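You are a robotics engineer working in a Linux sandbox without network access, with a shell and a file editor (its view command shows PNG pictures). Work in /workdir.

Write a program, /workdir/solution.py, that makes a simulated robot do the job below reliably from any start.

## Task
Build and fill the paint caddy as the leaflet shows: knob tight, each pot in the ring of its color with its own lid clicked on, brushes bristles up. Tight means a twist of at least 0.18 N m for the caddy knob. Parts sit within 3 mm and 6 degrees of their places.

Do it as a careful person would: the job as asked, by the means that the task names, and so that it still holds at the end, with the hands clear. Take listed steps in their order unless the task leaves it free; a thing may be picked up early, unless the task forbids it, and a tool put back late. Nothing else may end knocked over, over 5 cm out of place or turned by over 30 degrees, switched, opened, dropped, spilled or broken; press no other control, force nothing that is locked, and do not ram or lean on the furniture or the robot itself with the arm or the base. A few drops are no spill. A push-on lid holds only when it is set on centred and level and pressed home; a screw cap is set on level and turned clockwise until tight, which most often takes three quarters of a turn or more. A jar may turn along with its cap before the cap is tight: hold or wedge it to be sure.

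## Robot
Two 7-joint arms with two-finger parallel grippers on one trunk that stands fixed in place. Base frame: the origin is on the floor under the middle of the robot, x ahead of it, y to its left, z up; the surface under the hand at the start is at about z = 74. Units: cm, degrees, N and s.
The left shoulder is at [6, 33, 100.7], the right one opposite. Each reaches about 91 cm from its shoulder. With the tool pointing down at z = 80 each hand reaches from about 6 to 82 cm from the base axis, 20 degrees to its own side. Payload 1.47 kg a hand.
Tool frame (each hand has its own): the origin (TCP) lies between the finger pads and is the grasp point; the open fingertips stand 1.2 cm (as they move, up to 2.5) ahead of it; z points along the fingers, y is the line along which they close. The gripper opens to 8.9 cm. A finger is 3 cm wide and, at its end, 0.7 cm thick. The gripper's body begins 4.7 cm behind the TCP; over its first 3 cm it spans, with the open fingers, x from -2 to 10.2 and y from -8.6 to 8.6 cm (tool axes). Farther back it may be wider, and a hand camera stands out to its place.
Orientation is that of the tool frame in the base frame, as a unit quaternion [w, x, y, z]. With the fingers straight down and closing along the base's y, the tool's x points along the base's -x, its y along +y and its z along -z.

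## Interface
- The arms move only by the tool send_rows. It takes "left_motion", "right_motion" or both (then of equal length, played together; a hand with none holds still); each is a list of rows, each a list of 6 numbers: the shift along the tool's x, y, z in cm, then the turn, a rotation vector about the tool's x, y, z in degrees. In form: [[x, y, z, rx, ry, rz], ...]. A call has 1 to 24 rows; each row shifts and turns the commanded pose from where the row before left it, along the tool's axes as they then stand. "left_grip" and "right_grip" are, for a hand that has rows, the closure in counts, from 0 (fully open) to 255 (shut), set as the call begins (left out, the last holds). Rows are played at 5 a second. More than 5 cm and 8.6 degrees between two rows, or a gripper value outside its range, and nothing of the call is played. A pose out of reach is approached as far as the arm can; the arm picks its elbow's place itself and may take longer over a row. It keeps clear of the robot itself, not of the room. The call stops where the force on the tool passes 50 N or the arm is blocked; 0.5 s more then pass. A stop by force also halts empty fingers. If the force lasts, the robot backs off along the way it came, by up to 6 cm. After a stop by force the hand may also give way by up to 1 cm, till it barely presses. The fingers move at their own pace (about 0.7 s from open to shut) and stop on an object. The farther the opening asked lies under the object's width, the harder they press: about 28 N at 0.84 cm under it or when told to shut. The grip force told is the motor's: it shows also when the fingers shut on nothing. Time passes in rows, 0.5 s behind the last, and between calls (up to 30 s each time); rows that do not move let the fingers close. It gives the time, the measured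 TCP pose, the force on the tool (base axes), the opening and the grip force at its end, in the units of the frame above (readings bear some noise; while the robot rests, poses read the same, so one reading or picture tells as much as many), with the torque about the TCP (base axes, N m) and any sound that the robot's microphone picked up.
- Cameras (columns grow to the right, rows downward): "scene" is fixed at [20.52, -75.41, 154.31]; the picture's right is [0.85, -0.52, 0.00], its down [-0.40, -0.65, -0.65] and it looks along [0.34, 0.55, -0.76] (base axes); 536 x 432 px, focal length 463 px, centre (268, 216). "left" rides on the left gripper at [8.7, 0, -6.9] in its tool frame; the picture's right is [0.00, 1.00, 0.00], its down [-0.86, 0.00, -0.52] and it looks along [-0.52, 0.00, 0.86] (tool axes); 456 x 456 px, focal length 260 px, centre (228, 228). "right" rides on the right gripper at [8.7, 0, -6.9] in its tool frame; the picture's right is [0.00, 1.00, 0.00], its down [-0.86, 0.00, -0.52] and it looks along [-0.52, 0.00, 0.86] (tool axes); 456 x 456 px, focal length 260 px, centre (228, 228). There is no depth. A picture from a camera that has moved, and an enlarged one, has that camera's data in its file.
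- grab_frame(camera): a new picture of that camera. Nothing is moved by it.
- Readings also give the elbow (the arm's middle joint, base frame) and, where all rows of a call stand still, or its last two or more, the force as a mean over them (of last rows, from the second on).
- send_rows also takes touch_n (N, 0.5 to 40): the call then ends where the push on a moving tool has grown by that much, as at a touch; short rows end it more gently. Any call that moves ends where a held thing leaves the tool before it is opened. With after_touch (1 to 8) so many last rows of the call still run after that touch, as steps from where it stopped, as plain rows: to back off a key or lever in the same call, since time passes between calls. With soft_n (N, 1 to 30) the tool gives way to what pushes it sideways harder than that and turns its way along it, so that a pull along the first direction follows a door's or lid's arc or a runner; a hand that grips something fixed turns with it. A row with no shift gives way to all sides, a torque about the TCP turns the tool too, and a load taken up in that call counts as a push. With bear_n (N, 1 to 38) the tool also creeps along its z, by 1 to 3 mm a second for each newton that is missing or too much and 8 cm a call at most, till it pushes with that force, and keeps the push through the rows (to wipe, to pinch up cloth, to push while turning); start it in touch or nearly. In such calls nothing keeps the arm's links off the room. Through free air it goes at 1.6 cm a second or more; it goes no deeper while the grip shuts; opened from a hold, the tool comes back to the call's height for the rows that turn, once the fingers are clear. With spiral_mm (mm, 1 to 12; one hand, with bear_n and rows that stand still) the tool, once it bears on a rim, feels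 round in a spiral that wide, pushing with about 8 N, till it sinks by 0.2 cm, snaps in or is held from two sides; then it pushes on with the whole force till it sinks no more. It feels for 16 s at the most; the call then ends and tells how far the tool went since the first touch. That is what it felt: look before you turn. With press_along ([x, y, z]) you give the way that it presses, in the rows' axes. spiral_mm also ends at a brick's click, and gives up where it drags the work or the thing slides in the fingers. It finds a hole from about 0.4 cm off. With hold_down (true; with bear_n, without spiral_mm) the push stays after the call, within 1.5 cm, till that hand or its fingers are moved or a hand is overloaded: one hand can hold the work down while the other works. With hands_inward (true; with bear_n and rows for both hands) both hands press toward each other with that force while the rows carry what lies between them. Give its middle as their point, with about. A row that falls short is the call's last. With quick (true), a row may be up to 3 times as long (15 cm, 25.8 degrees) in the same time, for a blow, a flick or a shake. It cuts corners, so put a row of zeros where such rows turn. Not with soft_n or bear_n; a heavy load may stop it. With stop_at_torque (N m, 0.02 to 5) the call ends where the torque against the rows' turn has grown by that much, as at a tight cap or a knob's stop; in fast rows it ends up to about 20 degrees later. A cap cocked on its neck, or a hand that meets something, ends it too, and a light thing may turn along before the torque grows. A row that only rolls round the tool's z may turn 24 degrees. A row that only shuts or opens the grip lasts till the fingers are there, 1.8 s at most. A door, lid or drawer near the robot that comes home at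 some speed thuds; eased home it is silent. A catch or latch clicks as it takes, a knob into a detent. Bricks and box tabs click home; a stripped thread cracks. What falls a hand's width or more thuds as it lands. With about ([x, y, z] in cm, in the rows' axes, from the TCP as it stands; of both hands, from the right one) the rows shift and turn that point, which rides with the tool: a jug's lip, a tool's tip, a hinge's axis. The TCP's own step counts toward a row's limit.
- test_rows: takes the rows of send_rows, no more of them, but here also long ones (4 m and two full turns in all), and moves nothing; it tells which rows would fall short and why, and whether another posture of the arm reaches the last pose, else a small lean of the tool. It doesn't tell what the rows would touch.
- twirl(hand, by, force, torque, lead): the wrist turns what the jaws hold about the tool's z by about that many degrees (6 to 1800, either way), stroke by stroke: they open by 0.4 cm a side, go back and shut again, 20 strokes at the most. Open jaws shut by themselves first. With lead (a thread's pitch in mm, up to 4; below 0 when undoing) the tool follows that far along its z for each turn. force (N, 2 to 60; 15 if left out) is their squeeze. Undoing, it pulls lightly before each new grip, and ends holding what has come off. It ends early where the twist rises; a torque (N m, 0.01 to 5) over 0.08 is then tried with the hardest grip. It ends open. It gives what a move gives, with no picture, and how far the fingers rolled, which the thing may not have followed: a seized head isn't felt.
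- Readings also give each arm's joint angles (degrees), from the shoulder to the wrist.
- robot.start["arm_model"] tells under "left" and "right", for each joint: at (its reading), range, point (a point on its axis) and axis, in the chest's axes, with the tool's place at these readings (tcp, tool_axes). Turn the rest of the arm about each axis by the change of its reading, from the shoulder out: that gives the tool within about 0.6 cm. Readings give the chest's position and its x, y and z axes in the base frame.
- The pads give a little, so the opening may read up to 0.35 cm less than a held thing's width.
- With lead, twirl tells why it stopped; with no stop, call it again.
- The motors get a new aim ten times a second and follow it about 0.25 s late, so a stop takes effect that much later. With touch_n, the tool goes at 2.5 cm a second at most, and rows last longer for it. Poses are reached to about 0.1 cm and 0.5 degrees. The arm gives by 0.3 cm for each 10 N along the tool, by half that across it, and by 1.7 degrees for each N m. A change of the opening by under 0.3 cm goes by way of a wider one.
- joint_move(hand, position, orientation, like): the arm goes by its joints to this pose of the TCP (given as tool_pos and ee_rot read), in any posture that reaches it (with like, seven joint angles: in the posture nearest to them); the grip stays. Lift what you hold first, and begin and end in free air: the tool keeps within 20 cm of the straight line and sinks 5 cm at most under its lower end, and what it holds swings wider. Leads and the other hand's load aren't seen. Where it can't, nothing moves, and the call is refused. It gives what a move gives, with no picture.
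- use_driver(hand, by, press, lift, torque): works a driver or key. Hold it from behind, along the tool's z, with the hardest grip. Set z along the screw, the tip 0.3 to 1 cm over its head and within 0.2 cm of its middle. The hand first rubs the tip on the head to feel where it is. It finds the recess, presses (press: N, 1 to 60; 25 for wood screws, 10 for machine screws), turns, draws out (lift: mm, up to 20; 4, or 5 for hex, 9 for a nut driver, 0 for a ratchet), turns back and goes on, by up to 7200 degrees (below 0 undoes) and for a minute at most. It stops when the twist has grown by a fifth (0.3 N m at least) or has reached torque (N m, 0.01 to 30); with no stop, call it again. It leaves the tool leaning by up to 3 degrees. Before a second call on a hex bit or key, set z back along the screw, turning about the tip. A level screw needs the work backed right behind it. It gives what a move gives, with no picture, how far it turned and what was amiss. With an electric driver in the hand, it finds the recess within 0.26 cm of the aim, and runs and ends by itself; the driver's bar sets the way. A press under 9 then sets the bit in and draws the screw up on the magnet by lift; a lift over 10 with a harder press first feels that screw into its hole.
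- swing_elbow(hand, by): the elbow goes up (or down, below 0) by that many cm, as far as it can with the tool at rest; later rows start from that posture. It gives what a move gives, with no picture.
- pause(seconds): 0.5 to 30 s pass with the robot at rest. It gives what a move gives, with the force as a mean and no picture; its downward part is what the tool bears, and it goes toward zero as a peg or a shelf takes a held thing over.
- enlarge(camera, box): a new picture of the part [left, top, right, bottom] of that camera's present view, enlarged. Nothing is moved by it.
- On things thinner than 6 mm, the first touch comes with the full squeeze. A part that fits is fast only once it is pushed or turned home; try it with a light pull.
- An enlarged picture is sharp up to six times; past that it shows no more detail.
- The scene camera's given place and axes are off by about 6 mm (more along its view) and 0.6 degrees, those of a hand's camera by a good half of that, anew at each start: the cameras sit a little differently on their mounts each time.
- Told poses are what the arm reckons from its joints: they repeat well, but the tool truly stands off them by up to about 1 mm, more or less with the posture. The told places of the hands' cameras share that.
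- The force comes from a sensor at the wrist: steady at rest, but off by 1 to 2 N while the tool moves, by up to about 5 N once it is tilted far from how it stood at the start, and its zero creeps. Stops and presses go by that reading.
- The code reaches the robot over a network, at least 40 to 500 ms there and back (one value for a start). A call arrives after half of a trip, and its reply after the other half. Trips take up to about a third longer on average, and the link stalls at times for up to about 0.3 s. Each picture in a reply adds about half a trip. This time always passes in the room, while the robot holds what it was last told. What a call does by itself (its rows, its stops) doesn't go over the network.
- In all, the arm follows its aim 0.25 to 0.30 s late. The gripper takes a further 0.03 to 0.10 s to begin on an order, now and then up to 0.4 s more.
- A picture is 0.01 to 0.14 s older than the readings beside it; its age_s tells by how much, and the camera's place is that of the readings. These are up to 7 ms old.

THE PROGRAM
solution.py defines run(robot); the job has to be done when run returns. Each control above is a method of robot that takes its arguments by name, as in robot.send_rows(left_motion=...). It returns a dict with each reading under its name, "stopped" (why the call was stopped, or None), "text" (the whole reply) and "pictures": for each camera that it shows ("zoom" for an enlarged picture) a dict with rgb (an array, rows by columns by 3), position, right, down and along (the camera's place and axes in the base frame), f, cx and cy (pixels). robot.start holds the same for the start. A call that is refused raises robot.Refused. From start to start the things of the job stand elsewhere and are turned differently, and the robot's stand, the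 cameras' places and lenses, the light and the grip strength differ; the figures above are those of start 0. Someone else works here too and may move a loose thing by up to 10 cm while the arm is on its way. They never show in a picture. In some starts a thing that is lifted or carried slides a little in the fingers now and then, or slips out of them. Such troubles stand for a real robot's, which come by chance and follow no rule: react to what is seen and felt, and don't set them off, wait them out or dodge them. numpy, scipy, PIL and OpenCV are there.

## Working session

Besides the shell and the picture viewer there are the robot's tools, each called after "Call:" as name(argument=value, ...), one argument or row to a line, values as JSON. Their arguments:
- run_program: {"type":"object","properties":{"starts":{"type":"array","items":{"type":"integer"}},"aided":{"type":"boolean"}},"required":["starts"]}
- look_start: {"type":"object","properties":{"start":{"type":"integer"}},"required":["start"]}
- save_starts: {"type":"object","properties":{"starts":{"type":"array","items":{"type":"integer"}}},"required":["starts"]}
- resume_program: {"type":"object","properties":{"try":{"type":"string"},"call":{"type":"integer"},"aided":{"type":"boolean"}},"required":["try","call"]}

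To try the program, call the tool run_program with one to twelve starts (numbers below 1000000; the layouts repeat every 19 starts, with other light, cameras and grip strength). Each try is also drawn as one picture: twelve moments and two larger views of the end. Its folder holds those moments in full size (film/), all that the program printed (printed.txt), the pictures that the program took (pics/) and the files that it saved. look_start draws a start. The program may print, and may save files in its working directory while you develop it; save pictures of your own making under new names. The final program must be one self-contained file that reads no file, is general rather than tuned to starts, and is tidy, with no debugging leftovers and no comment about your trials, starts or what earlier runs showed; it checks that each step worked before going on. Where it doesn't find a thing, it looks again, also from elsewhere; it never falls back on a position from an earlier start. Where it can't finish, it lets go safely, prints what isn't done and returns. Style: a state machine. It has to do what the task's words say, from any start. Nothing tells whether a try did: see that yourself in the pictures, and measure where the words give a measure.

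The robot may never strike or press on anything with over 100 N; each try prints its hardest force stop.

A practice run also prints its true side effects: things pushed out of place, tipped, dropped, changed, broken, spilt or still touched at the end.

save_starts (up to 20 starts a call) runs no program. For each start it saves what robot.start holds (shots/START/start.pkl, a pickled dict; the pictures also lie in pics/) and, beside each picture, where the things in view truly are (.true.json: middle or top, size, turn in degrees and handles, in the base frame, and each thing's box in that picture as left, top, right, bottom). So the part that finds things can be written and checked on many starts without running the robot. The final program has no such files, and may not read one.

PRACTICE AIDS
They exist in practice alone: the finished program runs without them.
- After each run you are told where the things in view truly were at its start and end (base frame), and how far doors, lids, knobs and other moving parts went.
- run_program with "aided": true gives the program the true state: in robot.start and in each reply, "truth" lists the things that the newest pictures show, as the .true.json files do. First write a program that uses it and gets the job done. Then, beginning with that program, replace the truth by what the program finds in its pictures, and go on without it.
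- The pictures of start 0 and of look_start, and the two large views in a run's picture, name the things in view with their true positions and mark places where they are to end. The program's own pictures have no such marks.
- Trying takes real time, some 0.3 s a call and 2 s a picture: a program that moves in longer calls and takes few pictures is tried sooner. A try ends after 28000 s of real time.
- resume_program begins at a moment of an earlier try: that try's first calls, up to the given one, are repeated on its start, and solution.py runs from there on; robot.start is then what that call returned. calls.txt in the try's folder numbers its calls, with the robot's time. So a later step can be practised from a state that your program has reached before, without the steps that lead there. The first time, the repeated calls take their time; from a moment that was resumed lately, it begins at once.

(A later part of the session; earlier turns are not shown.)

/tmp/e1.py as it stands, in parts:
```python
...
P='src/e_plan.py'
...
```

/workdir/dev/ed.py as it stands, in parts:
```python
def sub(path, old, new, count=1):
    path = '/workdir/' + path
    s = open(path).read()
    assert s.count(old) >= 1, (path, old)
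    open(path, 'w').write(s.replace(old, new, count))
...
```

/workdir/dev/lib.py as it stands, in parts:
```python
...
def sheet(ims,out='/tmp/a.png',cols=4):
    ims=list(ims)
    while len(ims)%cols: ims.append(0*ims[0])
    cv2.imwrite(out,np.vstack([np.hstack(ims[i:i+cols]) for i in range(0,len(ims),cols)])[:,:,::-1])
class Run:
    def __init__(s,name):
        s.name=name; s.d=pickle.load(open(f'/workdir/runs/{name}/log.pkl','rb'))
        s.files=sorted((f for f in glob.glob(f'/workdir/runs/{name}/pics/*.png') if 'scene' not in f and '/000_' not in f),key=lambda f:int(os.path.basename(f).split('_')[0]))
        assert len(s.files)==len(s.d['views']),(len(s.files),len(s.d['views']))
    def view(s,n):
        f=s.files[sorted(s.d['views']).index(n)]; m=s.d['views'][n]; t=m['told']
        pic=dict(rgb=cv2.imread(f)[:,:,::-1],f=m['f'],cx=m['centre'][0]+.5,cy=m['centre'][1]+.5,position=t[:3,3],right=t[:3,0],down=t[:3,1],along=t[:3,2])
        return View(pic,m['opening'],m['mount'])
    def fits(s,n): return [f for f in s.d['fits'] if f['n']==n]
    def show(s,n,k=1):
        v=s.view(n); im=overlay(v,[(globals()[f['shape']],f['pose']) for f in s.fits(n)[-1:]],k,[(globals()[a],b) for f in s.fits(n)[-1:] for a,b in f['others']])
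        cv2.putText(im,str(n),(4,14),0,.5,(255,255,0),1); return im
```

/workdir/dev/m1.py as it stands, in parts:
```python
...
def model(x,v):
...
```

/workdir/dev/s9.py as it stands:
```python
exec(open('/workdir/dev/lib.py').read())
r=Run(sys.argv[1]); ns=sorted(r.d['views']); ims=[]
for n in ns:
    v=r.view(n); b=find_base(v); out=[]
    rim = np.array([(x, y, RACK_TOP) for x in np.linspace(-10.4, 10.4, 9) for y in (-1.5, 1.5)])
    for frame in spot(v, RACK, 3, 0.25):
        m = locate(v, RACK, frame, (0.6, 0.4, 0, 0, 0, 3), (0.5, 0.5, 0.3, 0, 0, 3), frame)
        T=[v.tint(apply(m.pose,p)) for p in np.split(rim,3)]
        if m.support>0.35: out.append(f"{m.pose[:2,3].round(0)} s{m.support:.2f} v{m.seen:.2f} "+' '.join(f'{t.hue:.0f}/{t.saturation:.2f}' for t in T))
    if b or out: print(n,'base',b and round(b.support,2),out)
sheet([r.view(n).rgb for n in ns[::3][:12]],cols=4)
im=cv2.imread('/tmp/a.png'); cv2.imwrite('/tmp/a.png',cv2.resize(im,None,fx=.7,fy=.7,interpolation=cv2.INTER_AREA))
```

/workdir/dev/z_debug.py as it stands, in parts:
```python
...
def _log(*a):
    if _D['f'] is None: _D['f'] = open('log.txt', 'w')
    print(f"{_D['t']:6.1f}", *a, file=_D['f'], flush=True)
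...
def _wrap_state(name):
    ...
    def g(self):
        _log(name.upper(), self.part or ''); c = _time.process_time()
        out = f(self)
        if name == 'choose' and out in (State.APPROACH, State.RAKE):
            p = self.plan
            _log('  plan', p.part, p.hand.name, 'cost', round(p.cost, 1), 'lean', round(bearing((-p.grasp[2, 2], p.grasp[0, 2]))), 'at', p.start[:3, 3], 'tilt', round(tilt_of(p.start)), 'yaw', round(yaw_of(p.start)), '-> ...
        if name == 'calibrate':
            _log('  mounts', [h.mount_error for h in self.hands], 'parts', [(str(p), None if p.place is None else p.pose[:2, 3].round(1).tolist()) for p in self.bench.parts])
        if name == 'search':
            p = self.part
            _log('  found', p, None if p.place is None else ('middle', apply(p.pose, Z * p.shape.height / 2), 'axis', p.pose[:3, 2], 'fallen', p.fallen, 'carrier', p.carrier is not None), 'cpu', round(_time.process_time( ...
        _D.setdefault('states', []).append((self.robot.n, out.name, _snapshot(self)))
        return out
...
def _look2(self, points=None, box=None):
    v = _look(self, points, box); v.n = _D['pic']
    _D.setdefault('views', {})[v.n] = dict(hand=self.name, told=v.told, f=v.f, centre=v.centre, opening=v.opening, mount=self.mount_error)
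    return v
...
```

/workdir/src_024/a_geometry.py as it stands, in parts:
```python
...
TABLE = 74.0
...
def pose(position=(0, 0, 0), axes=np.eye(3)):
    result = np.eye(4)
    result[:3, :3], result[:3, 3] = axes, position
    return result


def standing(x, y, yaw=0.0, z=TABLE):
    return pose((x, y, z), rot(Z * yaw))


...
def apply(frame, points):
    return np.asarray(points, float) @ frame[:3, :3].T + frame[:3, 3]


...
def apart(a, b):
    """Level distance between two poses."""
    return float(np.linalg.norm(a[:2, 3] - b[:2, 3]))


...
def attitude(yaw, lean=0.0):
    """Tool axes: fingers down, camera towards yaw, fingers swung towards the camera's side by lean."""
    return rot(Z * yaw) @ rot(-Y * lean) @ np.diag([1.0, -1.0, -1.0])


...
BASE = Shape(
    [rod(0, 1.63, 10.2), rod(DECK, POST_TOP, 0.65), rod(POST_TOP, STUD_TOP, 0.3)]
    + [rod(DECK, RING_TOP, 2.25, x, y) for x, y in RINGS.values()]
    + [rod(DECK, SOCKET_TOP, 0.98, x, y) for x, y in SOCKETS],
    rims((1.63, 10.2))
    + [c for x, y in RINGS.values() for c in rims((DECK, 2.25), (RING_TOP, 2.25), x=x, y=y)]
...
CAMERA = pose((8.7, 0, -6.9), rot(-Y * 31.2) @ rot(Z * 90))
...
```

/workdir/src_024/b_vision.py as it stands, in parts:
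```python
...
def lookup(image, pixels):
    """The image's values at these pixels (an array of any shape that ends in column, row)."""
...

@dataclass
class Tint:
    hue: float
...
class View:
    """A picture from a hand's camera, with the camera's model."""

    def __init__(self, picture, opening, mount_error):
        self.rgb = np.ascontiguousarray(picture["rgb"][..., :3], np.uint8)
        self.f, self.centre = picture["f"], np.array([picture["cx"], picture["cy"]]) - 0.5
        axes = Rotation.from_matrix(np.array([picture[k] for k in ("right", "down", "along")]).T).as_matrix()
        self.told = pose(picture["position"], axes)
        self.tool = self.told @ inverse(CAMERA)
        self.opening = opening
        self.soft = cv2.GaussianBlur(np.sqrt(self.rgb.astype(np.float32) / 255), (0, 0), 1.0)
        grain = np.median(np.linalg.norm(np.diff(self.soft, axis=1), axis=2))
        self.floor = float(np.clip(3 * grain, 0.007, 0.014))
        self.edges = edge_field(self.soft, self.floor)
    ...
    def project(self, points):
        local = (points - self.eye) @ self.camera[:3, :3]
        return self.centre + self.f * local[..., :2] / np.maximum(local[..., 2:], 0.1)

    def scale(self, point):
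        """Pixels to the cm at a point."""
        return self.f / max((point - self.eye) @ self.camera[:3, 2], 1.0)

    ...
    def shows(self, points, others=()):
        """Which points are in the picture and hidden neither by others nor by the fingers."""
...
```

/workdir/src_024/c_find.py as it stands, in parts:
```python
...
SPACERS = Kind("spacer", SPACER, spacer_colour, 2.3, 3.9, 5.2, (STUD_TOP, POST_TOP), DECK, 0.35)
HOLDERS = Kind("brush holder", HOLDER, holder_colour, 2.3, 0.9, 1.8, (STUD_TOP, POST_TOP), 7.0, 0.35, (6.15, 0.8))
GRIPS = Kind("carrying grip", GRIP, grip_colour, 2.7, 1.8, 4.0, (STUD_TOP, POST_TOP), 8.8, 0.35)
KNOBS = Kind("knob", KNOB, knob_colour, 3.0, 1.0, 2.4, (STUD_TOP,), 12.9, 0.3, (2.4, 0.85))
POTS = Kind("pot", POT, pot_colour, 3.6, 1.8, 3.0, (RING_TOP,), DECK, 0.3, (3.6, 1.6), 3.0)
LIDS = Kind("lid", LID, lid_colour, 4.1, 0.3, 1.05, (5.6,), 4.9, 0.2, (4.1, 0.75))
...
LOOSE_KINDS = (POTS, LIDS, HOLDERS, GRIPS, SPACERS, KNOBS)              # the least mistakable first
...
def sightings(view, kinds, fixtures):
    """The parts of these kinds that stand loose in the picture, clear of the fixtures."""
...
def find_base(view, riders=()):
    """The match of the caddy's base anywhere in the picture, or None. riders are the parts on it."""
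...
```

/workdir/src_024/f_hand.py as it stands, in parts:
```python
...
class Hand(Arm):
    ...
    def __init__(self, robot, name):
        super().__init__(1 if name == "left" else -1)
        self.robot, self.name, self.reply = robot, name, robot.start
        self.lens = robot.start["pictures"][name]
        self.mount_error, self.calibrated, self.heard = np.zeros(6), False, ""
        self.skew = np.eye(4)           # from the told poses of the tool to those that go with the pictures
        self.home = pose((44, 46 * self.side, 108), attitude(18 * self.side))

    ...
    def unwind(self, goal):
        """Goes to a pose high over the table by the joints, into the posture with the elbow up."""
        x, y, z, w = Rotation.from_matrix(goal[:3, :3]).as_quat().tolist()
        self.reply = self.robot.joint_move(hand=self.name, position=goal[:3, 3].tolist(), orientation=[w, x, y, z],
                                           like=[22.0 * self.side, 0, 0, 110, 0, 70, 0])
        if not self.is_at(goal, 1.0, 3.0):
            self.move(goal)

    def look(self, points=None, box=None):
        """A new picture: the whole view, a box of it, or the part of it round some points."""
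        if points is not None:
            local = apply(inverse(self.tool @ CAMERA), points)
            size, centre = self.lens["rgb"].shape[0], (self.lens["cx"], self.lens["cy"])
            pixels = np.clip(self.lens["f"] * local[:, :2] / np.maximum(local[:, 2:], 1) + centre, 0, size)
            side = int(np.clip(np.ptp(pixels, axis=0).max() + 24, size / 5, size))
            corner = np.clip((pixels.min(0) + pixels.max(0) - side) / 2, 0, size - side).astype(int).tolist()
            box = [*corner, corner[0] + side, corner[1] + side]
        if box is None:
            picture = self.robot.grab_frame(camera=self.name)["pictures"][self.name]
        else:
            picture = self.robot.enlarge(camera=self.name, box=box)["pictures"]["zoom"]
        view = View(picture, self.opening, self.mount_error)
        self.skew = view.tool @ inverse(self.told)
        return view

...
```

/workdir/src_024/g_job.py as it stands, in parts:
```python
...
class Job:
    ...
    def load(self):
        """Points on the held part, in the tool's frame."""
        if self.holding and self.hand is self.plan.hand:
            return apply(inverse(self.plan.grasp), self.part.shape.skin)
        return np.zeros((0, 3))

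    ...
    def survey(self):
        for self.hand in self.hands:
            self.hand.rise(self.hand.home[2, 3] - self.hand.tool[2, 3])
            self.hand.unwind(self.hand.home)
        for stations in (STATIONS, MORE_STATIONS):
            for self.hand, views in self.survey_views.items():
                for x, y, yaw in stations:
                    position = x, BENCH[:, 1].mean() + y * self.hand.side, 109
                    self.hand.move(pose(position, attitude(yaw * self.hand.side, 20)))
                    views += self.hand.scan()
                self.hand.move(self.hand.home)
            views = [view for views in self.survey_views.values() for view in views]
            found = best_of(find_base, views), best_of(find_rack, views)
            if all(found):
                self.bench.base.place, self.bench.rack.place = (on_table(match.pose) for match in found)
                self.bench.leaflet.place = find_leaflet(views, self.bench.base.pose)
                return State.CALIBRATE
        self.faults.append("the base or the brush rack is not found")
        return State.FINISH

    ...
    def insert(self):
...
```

```bash
cd /workdir; cat > dev/wb.py <<'E'
exec(open('/workdir/dev/lib.py').read())
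def start_pic(folder,hand):
    j=json.load(open(f'{folder}/000_{hand}.json')); j['rgb']=cv2.imread(f'{folder}/000_{hand}.png')[:,:,::-1]; return j
GR=np.array([(x,y,TABLE) for x in np.arange(28,80,1.) for y in np.arange(-50,50,1.)])
def table(v):
    p=GR[v.shows(GR)]; c=lookup(v.rgb,v.project(p)).astype(float)+1
    return np.exp(np.median(np.log(c/c[:,1:2]),0)),np.median(c[:,1])
if __name__=='__main__':
    F={}
    for f in sorted(glob.glob('/workdir/runs/*/pics'))+sorted(glob.glob('/workdir/shots/*/pics')):
        s=int(f.split('/')[-2].split('start')[-1])
        if os.path.exists(f+'/000_left.json') and (s not in F): F[s]=f
    rows=[];ims=[]
    for s,f in sorted(F.items()):
        for h in('left','right'):
            v=View(start_pic(f,h),8.89,np.zeros(6)); c,g=table(v)
            palm=np.median(v.rgb[-6:-2,200:256].reshape(-1,3),0)
            rows.append((s,h=='right',c[0],c[2],g,palm[0]/palm[1],palm[2]/palm[1],palm[1]))
    R=np.array(rows); print(len(R)); 
    for k,n in zip(range(2,8),'R/G B/G G palmR palmB palmG'.split()): print(n,np.percentile(R[:,k],[0,2,10,50,90,98,100]))
    o=np.argsort(R[:,2]/R[:,3]); print(R[o[:6]]); print(R[o[-5:]]); o=np.argsort(R[:,4]); print(R[o[:4]]); print(R[o[-4:]])
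    print('corr with palm',np.corrcoef(np.log(R[:,2]/R[:,3]),np.log(R[:,5]/R[:,6]))[0,1])
    for L in range(0,19,3): print(L,np.round(np.log(R[R[:,0]%19==L][:,2]/R[R[:,0]%19==L][:,3])-np.log(R[R[:,0]%19==L][:,5]/R[R[:,0]%19==L][:,6]),2))
E
python3 dev/wb.py
```

```text
194
R/G [0.76 0.87 0.89 0.92 0.95 0.98 1.02]
B/G [1.   1.03 1.05 1.09 1.12 1.13 1.16]
G [ 82.    83.    88.    99.   114.7  126.28 151.  ]
palmR [0.87 0.94 0.96 0.99 1.03 1.11 1.27]
palmB [0.79 0.91 1.   1.07 1.11 1.13 1.15]
palmG [ 87.5   99.72 112.   135.   165.35 185.14 212.  ]
[[129.     1.     0.76   1.16 120.     0.87   1.03 127.  ]
 [  9.     1.     0.88   1.14  91.     0.98   1.09 106.  ]
 [206.     0.     0.87   1.12  94.     0.95   1.09 126.5 ]
 [ 13.     0.     0.88   1.12 126.     0.94   1.09 152.  ]
 [236.     0.     0.88   1.13 100.     0.95   1.11 132.  ]
 [ 45.     1.     0.87   1.11 113.     0.95   1.03 161.  ]]
[[235.     1.     0.98   1.05  92.     1.03   1.06 120.  ]
 [204.     0.     1.     1.04  91.     1.06   1.06 104.  ]
 [108.     1.     0.97   1.01  93.     1.03   1.02 147.  ]
 [ 63.     1.     1.02   1.   131.     1.11   0.98 171.  ]
 [218.     0.     1.02   1.   105.     1.11   0.97 149.  ]]
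[[  4.     0.     0.91   1.1   82.     0.96   1.11 120.  ]
 [220.     0.     0.93   1.1   82.5    1.     1.08  95.  ]
 [208.     1.     0.97   1.05  83.     1.04   1.03 137.  ]
 [110.     1.     0.94   1.04  83.     1.     1.05 129.  ]]
[[119.     1.     0.94   1.03 128.     1.     1.02 203.  ]
 [213.     0.     0.88   1.11 129.     0.93   1.11 185.  ]
 [ 63.     1.     1.02   1.   131.     1.11   0.98 171.  ]
 [120.     1.     0.95   1.09 151.     1.01   1.08 212.  ]]
corr with palm 0.5268068691653041
0 [-0.19 -0.12 -0.07 -0.05 -0.07 -0.05 -0.08 -0.17 -0.1  -0.1 ]
3 [-0.18 -0.17 -0.14 -0.04 -0.11 -0.09 -0.14 -0.11 -0.07 -0.06]
6 [-0.08 -0.37 -0.14 -0.07 -0.17 -0.11 -0.15 -0.06 -0.1  -0.1  -0.11 -0.05]
9 [-0.12 -0.15 -0.17 -0.14 -0.09 -0.12 -0.12 -0.13 -0.1  -0.11]
12 [-0.06 -0.11 -0.11 -0.08 -0.09 -0.14 -0.12 -0.04 -0.3  -0.07]
15 [-0.06 -0.07 -0.09 -0.05 -0.12 -0.26 -0.18 -0.07 -0.12 -0.1 ]
18 [-0.09 -0.06 -0.14 -0.05 -0.12 -0.09 -0.12 -0.09]
```

```bash
cd /workdir; python3 - <<'E'
import sys; sys.path.insert(0,'dev')
from ed import *
sub('src/b_vision.py','''    """A picture from a hand's camera, with the camera's model."""

    def __init__(self, picture, opening, mount_error):
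        self.rgb = np.ascontiguousarray(picture["rgb"][..., :3], np.uint8)
''','''    """A picture from a hand's camera, with the camera's model. gains are for its red, green and blue."""

    def __init__(self, picture, opening, mount_error=np.zeros(6), gains=np.ones(3)):
        self.rgb = np.ascontiguousarray(np.clip(picture["rgb"][..., :3] * gains + 0.5, 0, 255), np.uint8)
''')
sub('src/b_vision.py','''@dataclass
class Match:''','''def white_balance(view):
    """The gains that take a camera's colour cast away, from its view of the bluish grey table."""
    points = np.array(list(itertools.product(range(32, 80), range(-50, 50), [TABLE])))
    colours = lookup(view.rgb, view.project(points[view.shows(points)])) + 1.0
    return np.array([0.92, 1.0, 1.09]) / np.median(colours / colours[:, 1:2], axis=0)


@dataclass
class Match:''')
sub('src/f_hand.py','''        self.lens = robot.start["pictures"][name]
''','''        self.lens = robot.start["pictures"][name]
        self.gains = white_balance(View(self.lens, self.opening))
''')
sub('src/f_hand.py','''View(picture, self.opening, self.mount_error)''','''View(picture, self.opening, self.mount_error, self.gains)''')
sub('dev/lib.py','''        return View(pic,m['opening'],m['mount'])
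''','''        return View(pic,m['opening'],m['mount'],s.gains(m['hand']) if WB else np.ones(3))
    def gains(s,h):
        if not hasattr(s,'_g'): s._g={k:white_balance(View(start_pic(f'/workdir/runs/{s.name}/pics',k),8.89)) for k in('left','right')}
        return s._g[h]
''')
sub('dev/lib.py','class Run:','''WB=int(os.environ.get('WB',1))
def start_pic(folder,hand):
    j=json.load(open(f'{folder}/000_{hand}.json')); j['rgb']=cv2.imread(f'{folder}/000_{hand}.png')[:,:,::-1]; return j
class Run:''')
E
cat > dev/wb2.py <<'E'
exec(open('/workdir/dev/lib.py').read())
for name in sys.argv[1:]:
    r=Run(name); ns=sorted(r.d['views'])[:18]
    print(name,r.gains('left'),r.gains('right'))
    for h in('left','right'): print('  ',h,' '.join('%.2f/%.2f'%tuple(white_balance(r.view(n))[::2]) for n in ns if r.d['views'][n]['hand']==h))
E
export OMP_NUM_THREADS=1; python3 dev/wb2.py 024_start129 021_start63 024_start120; python3 dev/s9.py 024_start129 | grep -E "^(23|27|57) " | cut -c1-130; python3 -c "
import json;print(json.load(open('/workdir/shots/200/pics/000_left.true.json'))['things'][:2])"
```

```text
024_start129 [1.   1.   1.01] [1.22 1.   0.94]
   left 1.00/1.00 1.01/0.99 0.99/1.00 1.00/1.00 1.01/0.99 0.98/1.01 0.99/1.00 1.00/1.00 0.98/1.02
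   right 1.00/1.00 1.00/1.01 1.00/1.00 0.99/1.01 0.97/1.03 0.99/1.01 1.00/1.00 1.00/1.00 1.00/1.01
021_start63 [0.96 1.   1.01] [0.91 1.   1.09]
   left 1.01/1.00 1.02/0.98 1.00/1.00 1.00/1.00 1.02/0.99 1.00/1.01 1.00/1.00 1.01/1.00 0.98/1.02
   right 1.00/1.00 1.00/1.00 1.00/1.00 0.99/1.00 0.96/1.04 0.98/1.02 1.00/1.00 1.01/0.99 0.99/1.01
024_start120 [0.97 1.   1.  ] [0.96 1.   1.01]
   left 1.01/1.00 1.02/0.99 1.00/1.01 1.00/1.00 1.02/0.99 0.99/1.01 1.00/1.00 1.01/1.00 0.98/1.02
   right 0.99/1.00 1.00/1.00 0.99/1.01 0.99/1.01 0.95/1.04 0.98/1.02 1.00/1.00 1.00/1.00 0.98/1.01
23 base 0.84 ['[ 72. -32.] s0.75 v1.00 33/0.45 32/0.44 32/0.44', '[ 72. -30.] s0.63 v1.00 31/0.43 32/0.44 30/0.43', '[ 33. -31.] s
27 base 0.94 ['[ 72. -32.] s0.77 v1.00 31/0.39 31/0.39 32/0.43', '[ 28. -21.] s0.50 v0.88 11/0.09 355/0.10 9/0.14', '[ 68. -34.] s
57 base 0.93 ['[ 73. -32.] s0.77 v1.00 31/0.37 33/0.41 31/0.41', '[ 74. -37.] s0.59 v1.00 114/0.09 31/0.39 31/0.41', '[ 77. -31.] 
[{'name': 'caddy base', 'centre': [58.4, -7.9, 81.0], 'size': [20.4, 20.4, 14.0], 'yaw': -93.0, 'tilt': 0, 'foot_top_z': [74.0, 88.0], 'box': [21, 171, 153, 289]}, {'name': 'red paint pot', 'centre': [45.0, 7.6, 75.9], 'size': [3.6, 3.6, 3.8], 'yaw': -34.0, 'tilt': 0, 'foot_top_z': [74.0, 77.8], 'box': [158, 136, 189, 169]}]
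```

```bash
cd /workdir; cat > dev/wb3.py <<'E'
exec(open('/workdir/dev/lib.py').read())
NM={'spacer tube':SPACERS,'brush holder':HOLDERS,'carrying grip':GRIPS,'caddy knob':KNOBS}
def kind_of(t):
    n=t['name']
    if n in NM: return NM[n],None
    if n.endswith('paint pot'): return POTS,n.split()[0]
    if n.endswith('pot lid'): return LIDS,n.split()[0]
    return None,None
for s in sys.argv[1:]:
    f=f'/workdir/shots/{s}/pics'; T={}
    for c in('scene','left','right'):
        for t in json.load(open(f'{f}/000_{c}.true.json'))['things']: T[t['name']]=t
    for h in('left','right'):
        p=start_pic(f,h); v=View(p,8.89); 
        if WB: v=View(p,8.89,gains=white_balance(v))
        fx=[(BASE,standing(*T['caddy base']['centre'][:2],T['caddy base']['yaw']))]
        S=sightings(v,LOOSE_KINDS,fx); hit=miss=0; ms=[]; sup=[]
        for t in T.values():
            k,c=kind_of(t)
            if not k: continue
            fr=standing(*t['centre'][:2],t['yaw']); P=apply(fr,k.shape.skin)
            if v.shows(P,fx).mean()<1 or np.linalg.norm(fr[:2,3]-v.eye[:2])>32: continue
            m=[x for x in S if x.kind is k and apart(x.pose,fr)<1.5 and c in(None,x.colour)]
            if m: hit+=1; sup.append(m[0].weight/v.scale(fr[:3,3])+.5)
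            else: miss+=1; ms.append(t['name'])
        false=[f'{x.colour} {x.kind.name}@{x.pose[0,3]:.0f},{x.pose[1,3]:.0f}' for x in S if not any(kind_of(t)[0] is x.kind and kind_of(t)[1] in(None,x.colour) and np.hypot(*(np.array(t['centre'][:2])-x.pose[:2,3]))<1.5 for t in T.values())]
        grain=np.median(np.linalg.norm(np.diff(v.soft,axis=1),axis=2)); b=find_base(v)
        print(s,h[0],'hit',hit,'miss',miss,'sup %.2f'%np.mean(sup or [0]),'grain %.4f'%grain,'base',b and round(b.support,2),ms,'FALSE' if false else '',false or '',flush=True)
E
export OMP_NUM_THREADS=1; ls shots | xargs -P 2 -n 30 python3 dev/wb3.py > /tmp/wb3.txt; awk '{h+=$4;m+=$6} END{print h,m}' /tmp/wb3.txt; grep -v "miss 0 .*\[\]  $" /tmp/wb3.txt | cut -c1-170 | head -70; sort -k10 -n /tmp/wb3.txt | (head -3; echo; tail -4) | cut -c1-100
```

```text
434 7
0 l hit 7 miss 0 sup 0.88 grain 0.0041 base 0.78 [] FALSE ['red pot@81,27', 'gold knob@71,17']
218 l hit 5 miss 0 sup 0.94 grain 0.0037 base 0.85 [] FALSE ['yellow lid@41,-4', 'gold knob@49,12']
0 r hit 3 miss 0 sup 0.91 grain 0.0041 base 0.87 [] FALSE ['yellow lid@42,-13', 'purple lid@55,-27', 'green lid@59,-35', 'gold knob@71,17']
218 r hit 2 miss 0 sup 0.98 grain 0.0025 base 0.9 [] FALSE ['yellow lid@41,-5', 'purple lid@40,-26', 'blue lid@63,-53', 'black brush holder@84,-23', 'gold knob@50,11']
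1 l hit 5 miss 0 sup 0.88 grain 0.0036 base 0.88 [] FALSE ['purple lid@44,0']
1 r hit 3 miss 0 sup 0.83 grain 0.0022 base 0.88 [] FALSE ['blue pot@72,23', 'yellow lid@45,-15', 'blue lid@56,-36', 'purple lid@45,0']
219 r hit 3 miss 0 sup 0.96 grain 0.0025 base 0.88 [] FALSE ['yellow lid@54,-26', 'blue lid@42,-40', 'purple lid@41,-18', 'gold knob@63,9']
220 l hit 4 miss 0 sup 0.81 grain 0.0029 base 0.85 [] FALSE ['yellow lid@46,-4', 'gold knob@51,16']
10 r hit 3 miss 0 sup 0.95 grain 0.0028 base 0.85 [] FALSE ['green pot@66,27', 'yellow lid@53,-27', 'purple lid@40,-19', 'blue lid@41,-40', 'gold knob@30,8']
220 r hit 2 miss 0 sup 0.87 grain 0.0027 base 0.89 [] FALSE ['purple lid@37,-14', 'yellow lid@45,-4', 'green lid@44,-44', 'blue lid@62,-29']
11 l hit 4 miss 0 sup 0.83 grain 0.0033 base 0.85 [] FALSE ['yellow lid@46,-4', 'gold knob@50,16']
221 l hit 6 miss 0 sup 0.86 grain 0.0043 base 0.82 [] FALSE ['gold knob@50,32']
11 r hit 2 miss 0 sup 0.86 grain 0.0022 base 0.91 [] FALSE ['yellow lid@45,-4', 'purple lid@37,-14', 'blue lid@62,-29', 'gold knob@50,16']
221 r hit 3 miss 0 sup 0.95 grain 0.0022 base 0.9 [] FALSE ['yellow lid@43,-34', 'blue lid@57,-37', 'purple lid@52,-46']
12 l hit 6 miss 0 sup 0.91 grain 0.0024 base 0.9 [] FALSE ['gold knob@49,32']
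222 l hit 5 miss 0 sup 0.90 grain 0.0020 base 0.9 [] FALSE ['gold knob@80,21']
12 r hit 3 miss 0 sup 0.98 grain 0.0022 base 0.88 [] FALSE ['yellow lid@43,-35', 'purple lid@51,-47', 'blue lid@57,-38', 'green lid@42,-44', 'black brush holder@86,-12']
222 r hit 2 miss 0 sup 0.91 grain 0.0038 base 0.82 [] FALSE ['yellow lid@53,-31', 'blue lid@41,-28', 'purple lid@38,-36']
13 l hit 6 miss 0 sup 0.89 grain 0.0035 base 0.86 [] FALSE ['gold knob@80,20']
223 l hit 5 miss 0 sup 0.86 grain 0.0017 base 0.86 [] FALSE ['red pot@78,25', 'green lid@47,-9', 'gold knob@49,23']
13 r hit 2 miss 0 sup 0.96 grain 0.0021 base 0.88 [] FALSE ['yellow lid@54,-31', 'blue lid@41,-28', 'purple lid@38,-36', 'green lid@76,-39']
223 r hit 3 miss 0 sup 0.97 grain 0.0027 base 0.89 [] FALSE ['yellow lid@60,-28', 'green lid@48,-8', 'blue lid@80,-30']
14 l hit 3 miss 0 sup 0.91 grain 0.0036 base 0.86 [] FALSE ['green lid@48,-8', 'gold knob@49,22']
224 l hit 4 miss 0 sup 0.92 grain 0.0034 base 0.76 [] FALSE ['blue pot@73,20', 'yellow pot@88,18', 'green lid@48,-6', 'gold knob@67,23']
14 r hit 2 miss 0 sup 0.96 grain 0.0027 base 0.84 [] FALSE ['yellow lid@59,-28', 'red lid@49,-38', 'green lid@46,-8', 'blue lid@77,-30', 'gold knob@48,22']
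224 r hit 2 miss 0 sup 0.96 grain 0.0037 base 0.84 [] FALSE ['yellow lid@49,-30', 'green lid@48,-7', 'purple lid@62,-41']
15 l hit 4 miss 0 sup 0.92 grain 0.0024 base 0.86 [] FALSE ['green lid@50,-7', 'gold knob@68,24']
225 l hit 5 miss 0 sup 0.93 grain 0.0022 base 0.88 [] FALSE ['purple lid@41,3']
15 r hit 2 miss 0 sup 0.97 grain 0.0018 base 0.87 [] FALSE ['yellow lid@50,-30', 'green lid@49,-7', 'purple lid@62,-41', 'blue lid@75,20']
225 r hit 3 miss 0 sup 0.97 grain 0.0028 base 0.9 [] FALSE ['yellow lid@48,-14', 'purple lid@40,4', 'green lid@41,-16']
16 l hit 5 miss 0 sup 0.91 grain 0.0041 base 0.83 [] FALSE ['purple lid@41,4']
226 l hit 3 miss 1 sup 0.87 grain 0.0030 base 0.87 ['spacer tube'] FALSE ['yellow lid@52,-3', 'green lid@49,-24', 'gold knob@59,34']
16 r hit 3 miss 0 sup 0.98 grain 0.0020 base 0.91 [] FALSE ['red pot@78,31', 'yellow lid@48,-14', 'purple lid@40,4', 'green lid@41,-16', 'blue lid@69,-36', 'black brush h
226 r hit 1 miss 0 sup 0.98 grain 0.0017 base 0.88 [] FALSE ['yellow lid@51,-3', 'green lid@48,-24', 'blue lid@85,-38', 'blue lid@67,12']
17 l hit 5 miss 0 sup 0.92 grain 0.0025 base 0.83 [] FALSE ['yellow lid@51,-4', 'gold knob@58,34']
227 l hit 3 miss 1 sup 0.78 grain 0.0027 base 0.87 ['carrying grip'] FALSE ['purple lid@46,-12', 'orange lid@86,27', 'red lid@67,52', 'orange lid@46,24', 'gold knob@52,40
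17 r hit 3 miss 0 sup 0.96 grain 0.0029 base 0.87 [] FALSE ['blue pot@69,14', 'red pot@61,8', 'yellow lid@52,-2', 'green lid@49,-24', 'purple lid@57,-53', 'blue lid@87,-3
227 r hit 3 miss 0 sup 0.88 grain 0.0018 base 0.88 [] FALSE ['blue lid@39,-32', 'purple lid@46,-13', 'yellow lid@83,-35', 'green lid@61,-43']
18 l hit 5 miss 0 sup 0.90 grain 0.0024 base 0.85 [] FALSE ['purple lid@46,-12', 'gold knob@52,40']
228 l hit 6 miss 0 sup 0.89 grain 0.0022 base 0.85 [] FALSE ['yellow lid@41,-12', 'purple lid@54,-26', 'gold knob@70,17']
18 r hit 3 miss 0 sup 0.88 grain 0.0021 base 0.88 [] FALSE ['blue lid@39,-32', 'purple lid@46,-12', 'green lid@61,-43']
228 r hit 4 miss 0 sup 0.89 grain 0.0027 base 0.81 [] FALSE ['yellow lid@41,-13', 'purple lid@55,-28']
2 l hit 4 miss 0 sup 0.88 grain 0.0036 base 0.84 [] FALSE ['gold knob@82,20']
229 l hit 6 miss 0 sup 0.90 grain 0.0023 base 0.88 [] FALSE ['purple lid@44,0', 'gold knob@63,43']
2 r hit 2 miss 0 sup 0.95 grain 0.0027 base 0.86 [] FALSE ['yellow lid@44,-28', 'blue lid@57,-58', 'green lid@57,-30', 'purple lid@77,-20']
229 r hit 3 miss 0 sup 0.88 grain 0.0019 base 0.89 [] FALSE ['yellow pot@75,1', 'yellow lid@46,-14', 'blue lid@57,-36', 'purple lid@45,1']
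230 l hit 4 miss 1 sup 0.80 grain 0.0031 base 0.82 ['carrying grip'] FALSE ['red lid@40,6', 'purple lid@76,-20', 'gold knob@82,20']
200 r hit 0 miss 1 sup 0.00 grain 0.0020 base 0.93 ['orange pot lid'] FALSE ['yellow lid@54,-27', 'blue lid@41,-40', 'purple lid@41,-19']
230 r hit 2 miss 0 sup 0.95 grain 0.0040 base 0.88 [] FALSE ['yellow lid@44,-28', 'blue lid@57,-59', 'purple lid@77,-20', 'green lid@57,-30']
201 l hit 4 miss 0 sup 0.82 grain 0.0024 base 0.89 [] FALSE ['yellow lid@46,-5', 'gold knob@50,15']
231 l hit 5 miss 0 sup 0.88 grain 0.0035 base 0.83 [] FALSE ['yellow pot@69,25', 'gold knob@59,8']
201 r hit 2 miss 0 sup 0.83 grain 0.0027 base 0.88 [] FALSE ['yellow lid@46,-4', 'purple lid@38,-14', 'blue lid@62,-29', 'green lid@44,-42', 'black brush holder@94,-11', 
231 r hit 2 miss 0 sup 0.83 grain 0.0023 base 0.87 [] FALSE ['yellow lid@53,-53', 'blue lid@41,-26', 'purple lid@58,-30', 'green lid@54,-39', 'black brush holder@90,-34',
202 l hit 7 miss 0 sup 0.90 grain 0.0019 base 0.88 [] FALSE ['gold knob@50,31']
232 l hit 5 miss 0 sup 0.93 grain 0.0023 base 0.94 [] FALSE ['gold knob@63,21']
202 r hit 1 miss 0 sup 0.98 grain 0.0022 base 0.9 [] FALSE ['yellow lid@43,-35', 'blue lid@57,-38', 'purple lid@52,-47', 'green lid@43,-44']
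232 r hit 0 miss 0 sup 0.00 grain 0.0026 base 0.85 [] FALSE ['yellow lid@45,-28', 'purple lid@36,1', 'green lid@47,-14', 'blue lid@59,-40']
203 l hit 6 miss 0 sup 0.87 grain 0.0039 base 0.86 [] FALSE ['gold knob@79,21']
233 l hit 4 miss 0 sup 0.92 grain 0.0033 base 0.84 [] FALSE ['purple lid@40,-6', 'gold knob@47,43']
203 r hit 2 miss 0 sup 0.97 grain 0.0026 base 0.9 [] FALSE ['yellow lid@53,-31', 'blue lid@41,-28', 'purple lid@37,-36', 'green lid@76,-40', 'gold knob@80,21']
233 r hit 4 miss 0 sup 0.91 grain 0.0041 base 0.87 [] FALSE ['yellow lid@36,-26', 'purple lid@40,-6', 'green lid@50,-34']
204 l hit 2 miss 0 sup 0.93 grain 0.0026 base 0.86 [] FALSE ['green lid@46,-9', 'gold knob@48,22']
234 l hit 6 miss 0 sup 0.89 grain 0.0019 base 0.84 [] FALSE ['green lid@40,-5', 'brown carrying grip@55,23', 'gold knob@69,23']
204 r hit 1 miss 0 sup 0.96 grain 0.0021 base None [] FALSE ['orange lid@67,-43']
234 r hit 2 miss 0 sup 0.86 grain 0.0024 base 0.88 [] FALSE ['yellow lid@54,-51', 'blue lid@33,-33', 'purple lid@54,-33', 'black brush holder@83,-27']
205 l hit 4 miss 0 sup 0.94 grain 0.0021 base None [] FALSE ['orange lid@69,7', 'gold knob@68,24']
205 r hit 0 miss 0 sup 0.00 grain 0.0013 base None [] FALSE ['purple lid@61,-41', 'blue lid@85,-47']
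235 l hit 6 miss 0 sup 0.90 grain 0.0019 base 0.87 [] FALSE ['yellow lid@57,-14', 'green lid@39,-1', 'gold knob@65,35']
235 r hit 2 miss 0 sup 0.95 grain 0.0031 base 0.88 [] FALSE ['yellow lid@57,-15', 'purple lid@46,-17', 'green lid@40,-1', 'blue lid@73,-15']
206 l hit 5 miss 0 sup 0.94 grain 0.0017 base 0.88 [] FALSE ['purple lid@40,4']
205 r hit 0 miss 0 sup 0.00 grain 0.0013 base None [] FALSE ['purple lid@61,-41', 'blue lid@85,-47']
206 l hit 5 miss 0 sup 0.94 grain 0.0017 base 0.88 [] FALSE ['purple lid@40,4']
223 l hit 5 miss 0 sup 0.86 grain 0.0017 base 0.86 [] FALSE ['red pot@78,25', 'green lid@47,-9', 'go

208 r hit 3 miss 0 sup 0.86 grain 0.0043 base 0.85 [] FALSE ['blue lid@40,-31', 'purple lid@46,-12',
213 r hit 1 miss 0 sup 0.92 grain 0.0043 base 0.86 [] FALSE ['yellow lid@46,-29', 'purple lid@36,0',
221 l hit 6 miss 0 sup 0.86 grain 0.0043 base 0.82 [] FALSE ['gold knob@50,32']
7 l hit 4 miss 0 sup 0.86 grain 0.0045 base 0.83 [] FALSE ['yellow lid@58,-15', 'green lid@40,-2', '
```

```bash
cd /workdir; grep -v "miss 0" /tmp/wb3.txt | cut -c1-80; grep "base None" /tmp/wb3.txt | cut -c1-70; sort -k8 -n /tmp/wb3.txt | awk '$4>0' | head -6 | cut -c1-70; cat > dev/sv.py <<'E'
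exec(open('/workdir/dev/lib.py').read())
ims=[]
for a in sys.argv[1:]:
    p=start_pic(f'/workdir/shots/{a[:-1]}/pics',{'l':'left','r':'right'}[a[-1]]); v=View(p,8.89,gains=white_balance(View(p,8.89)))
    im=v.rgb.copy(); cv2.putText(im,a,(4,14),0,.5,(255,255,0),1); ims.append(im)
sheet(ims,cols=3)
E
python3 dev/sv.py 205l 205r 204r 227l 230l 200r
```

```text
226 l hit 3 miss 1 sup 0.87 grain 0.0030 base 0.87 ['spacer tube'] FALSE ['yello
227 l hit 3 miss 1 sup 0.78 grain 0.0027 base 0.87 ['carrying grip'] FALSE ['pur
230 l hit 4 miss 1 sup 0.80 grain 0.0031 base 0.82 ['carrying grip'] FALSE ['red
200 r hit 0 miss 1 sup 0.00 grain 0.0020 base 0.93 ['orange pot lid'] FALSE ['ye
3 l hit 3 miss 1 sup 0.92 grain 0.0027 base 0.87 ['spacer tube'] FALSE ['purple 
4 l hit 6 miss 1 sup 0.92 grain 0.0038 base 0.85 ['carrying grip'] FALSE ['purpl
214 l hit 5 miss 1 sup 0.91 grain 0.0031 base 0.87 ['green paint pot'] FALSE ['p
204 r hit 1 miss 0 sup 0.96 grain 0.0021 base None [] FALSE ['orange l
205 l hit 4 miss 0 sup 0.94 grain 0.0021 base None [] FALSE ['orange l
205 r hit 0 miss 0 sup 0.00 grain 0.0013 base None [] FALSE ['purple l
236 l hit 1 miss 0 sup 0.72 grain 0.0026 base None [] FALSE ['gold kno
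236 l hit 1 miss 0 sup 0.72 grain 0.0026 base None [] FALSE ['gold kno
227 l hit 3 miss 1 sup 0.78 grain 0.0027 base 0.87 ['carrying grip'] F
230 l hit 4 miss 1 sup 0.80 grain 0.0031 base 0.82 ['carrying grip'] F
208 l hit 5 miss 0 sup 0.81 grain 0.0032 base 0.84 [] FALSE ['purple l
220 l hit 4 miss 0 sup 0.81 grain 0.0029 base 0.85 [] FALSE ['yellow l
239 l hit 4 miss 0 sup 0.81 grain 0.0041 base 0.86 [] FALSE ['yellow l
```

View /tmp/a.png

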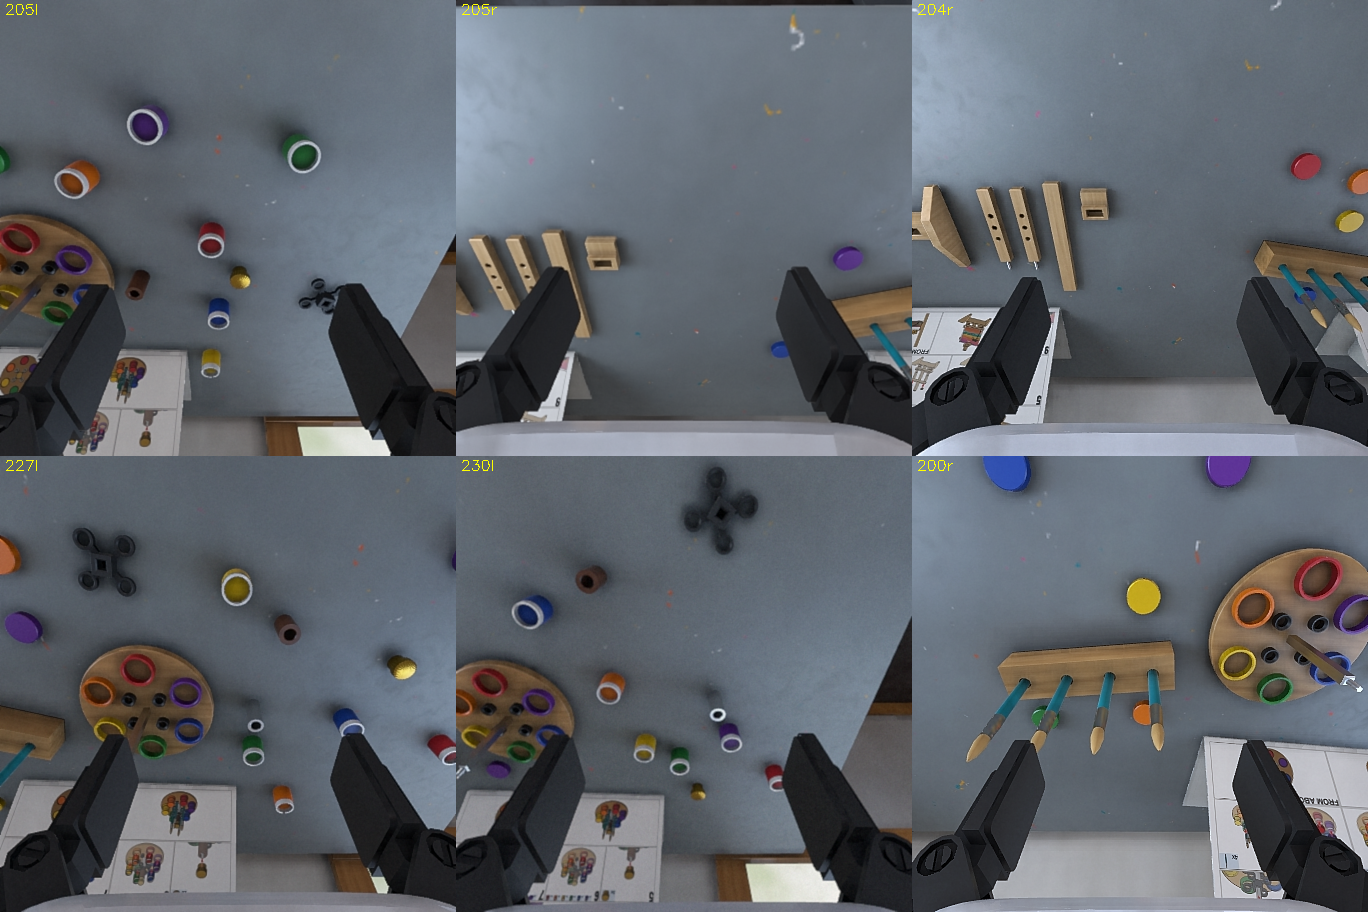

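```bash
cd /workdir; python3 - <<'E'
import sys; sys.path.insert(0,'dev')
from ed import *
sub('src/f_hand.py','''        self.gains = white_balance(View(self.lens, self.opening))
        self.mount_error, self.calibrated, self.heard = np.zeros(6), False, ""
''','''        self.mount_error, self.gains, self.calibrated, self.heard = np.zeros(6), np.ones(3), False, ""
''')
sub('src/g_job.py','''            self.hand.unwind(self.hand.home)
        for stations''','''            self.hand.unwind(self.hand.home)
            self.hand.gains = self.hand.gains * white_balance(self.hand.look())
        for stations''')
sub('src/b_vision.py','''opening, mount_error=np.zeros(6), gains=np.ones(3)):''','''opening, mount_error, gains):''')
sub('dev/z_debug.py','''opening=v.opening, mount=self.mount_error)''','''opening=v.opening, mount=self.mount_error, gains=self.gains)''')
sub('dev/z_debug.py','''_log('  mounts', ''','''_log('  gains', [h.gains for h in self.hands]); _log('  mounts', ''')
sub('dev/lib.py','''s.gains(m['hand']) if WB else np.ones(3))''','''m['gains'] if 'gains' in m else s.gains(m['hand']) if WB else np.ones(3))''')
sub('dev/lib.py','''k),8.89)) for''','''k),8.89,np.zeros(6),np.ones(3))) for''')
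E
sed -i 's/View(p,8.89,gains=white_balance(View(p,8.89)))/View(p,8.89,np.zeros(6),white_balance(View(p,8.89,np.zeros(6),np.ones(3))))/' dev/sv.py
cat > /tmp/t.py <<'E'
exec(open('/workdir/dev/lib.py').read())
for side in (1,-1):
    T=pose((44,46*side,108),attitude(18*side))@CAMERA
    p=dict(rgb=np.full((456,456,3),100,np.uint8),f=260,cx=228,cy=228,position=T[:3,3],right=T[:3,0],down=T[:3,1],along=T[:3,2])
    v=View(p,8.89,np.zeros(6),np.ones(3)); P=np.array(list(itertools.product(range(32, 80), range(-50, 50), [TABLE]))); P=P[v.shows(P)]; print(len(P),P.min(0),P.max(0),white_balance(v))
E
python3 /tmp/t.py; for s in 119 120 122 123 127; do echo "== $s"; W=170 sh dev/ev.sh 024_start$s; done | grep -v "table$" | cut -c1-150
```

```text
1366 [32. -7. 74.] [67. 49. 74.] [0.92 1.   1.09]
1394 [ 32. -50.  74.] [67.  7. 74.] [0.92 1.   1.09]
== 119
161: 219.2 TROUBLE the left hand did not get where it was sent (stopped in row 9 (left hand): the held thing left the tool; the commanded pose is now 
185: 275.0   found brown carrying grip (([48.79,  6.07, 75.37]), ([-1., -0.,  0.]), 'fallen', True, 'carrier', False)
187: 275.0   plan brown carrying grip right cost 3.4 lean 50 at [50.79  6.07 75.36] tilt 90 yaw -180 -> (65, 0) base
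== 120
120: 181.5 TROUBLE the right hand did not get where it was sent (stopped in row 15 (right hand): the held thing left the tool; the commanded pose is n
144: 245.4   found black brush holder (([41.39,  9.37, 74.9 ]), ([0., 0., 1.]), 'fallen', False, 'carrier', False)
328: 639.4 TROUBLE the left hand did not get where it was sent (stopped in row 9 (left hand): the held thing left the tool; the commanded pose is now 
348: 692.0   found blue pot (([67.  , 23.98, 75.9 ]), ([0., 0., 1.]), 'fallen', False, 'carrier', False)
== 122
336: 541.5 TROUBLE the left hand did not get where it was sent (stopped in row 14 (left hand): the held thing left the tool; the commanded pose is now
356: 594.1   found orange pot (([55.62, 18.43, 75.9 ]), ([0., 0., 1.]), 'fallen', False, 'carrier', False)
680: 956.8 TROUBLE the right hand did not get where it was sent (stopped in row 13 (right hand): the held thing left the tool; the commanded pose is n
707:1011.3   found red lid (([ 56.25, -16.76,  74.52]), ([ 0., -0., -1.]), 'fallen', True, 'carrier', False)
724:1032.1 OFFER red lid
== 123
206: 272.8 TROUBLE the brown carrying grip does not go into its place
240: 349.3   found brown carrying grip (([ 36.84, -15.18,  76.  ]), ([0., 0., 1.]), 'fallen', False, 'carrier', False)
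== 127
192: 259.3 TROUBLE the fingers did not close on the gold knob
201: 269.3   found gold knob (([84.56, 17.65, 75.2 ]), ([0., 0., 1.]), 'fallen', False, 'carrier', False)
253: 353.7   found gold knob (([40.06,  3.08, 75.2 ]), ([0., 0., 1.]), 'fallen', False, 'carrier', False)
```

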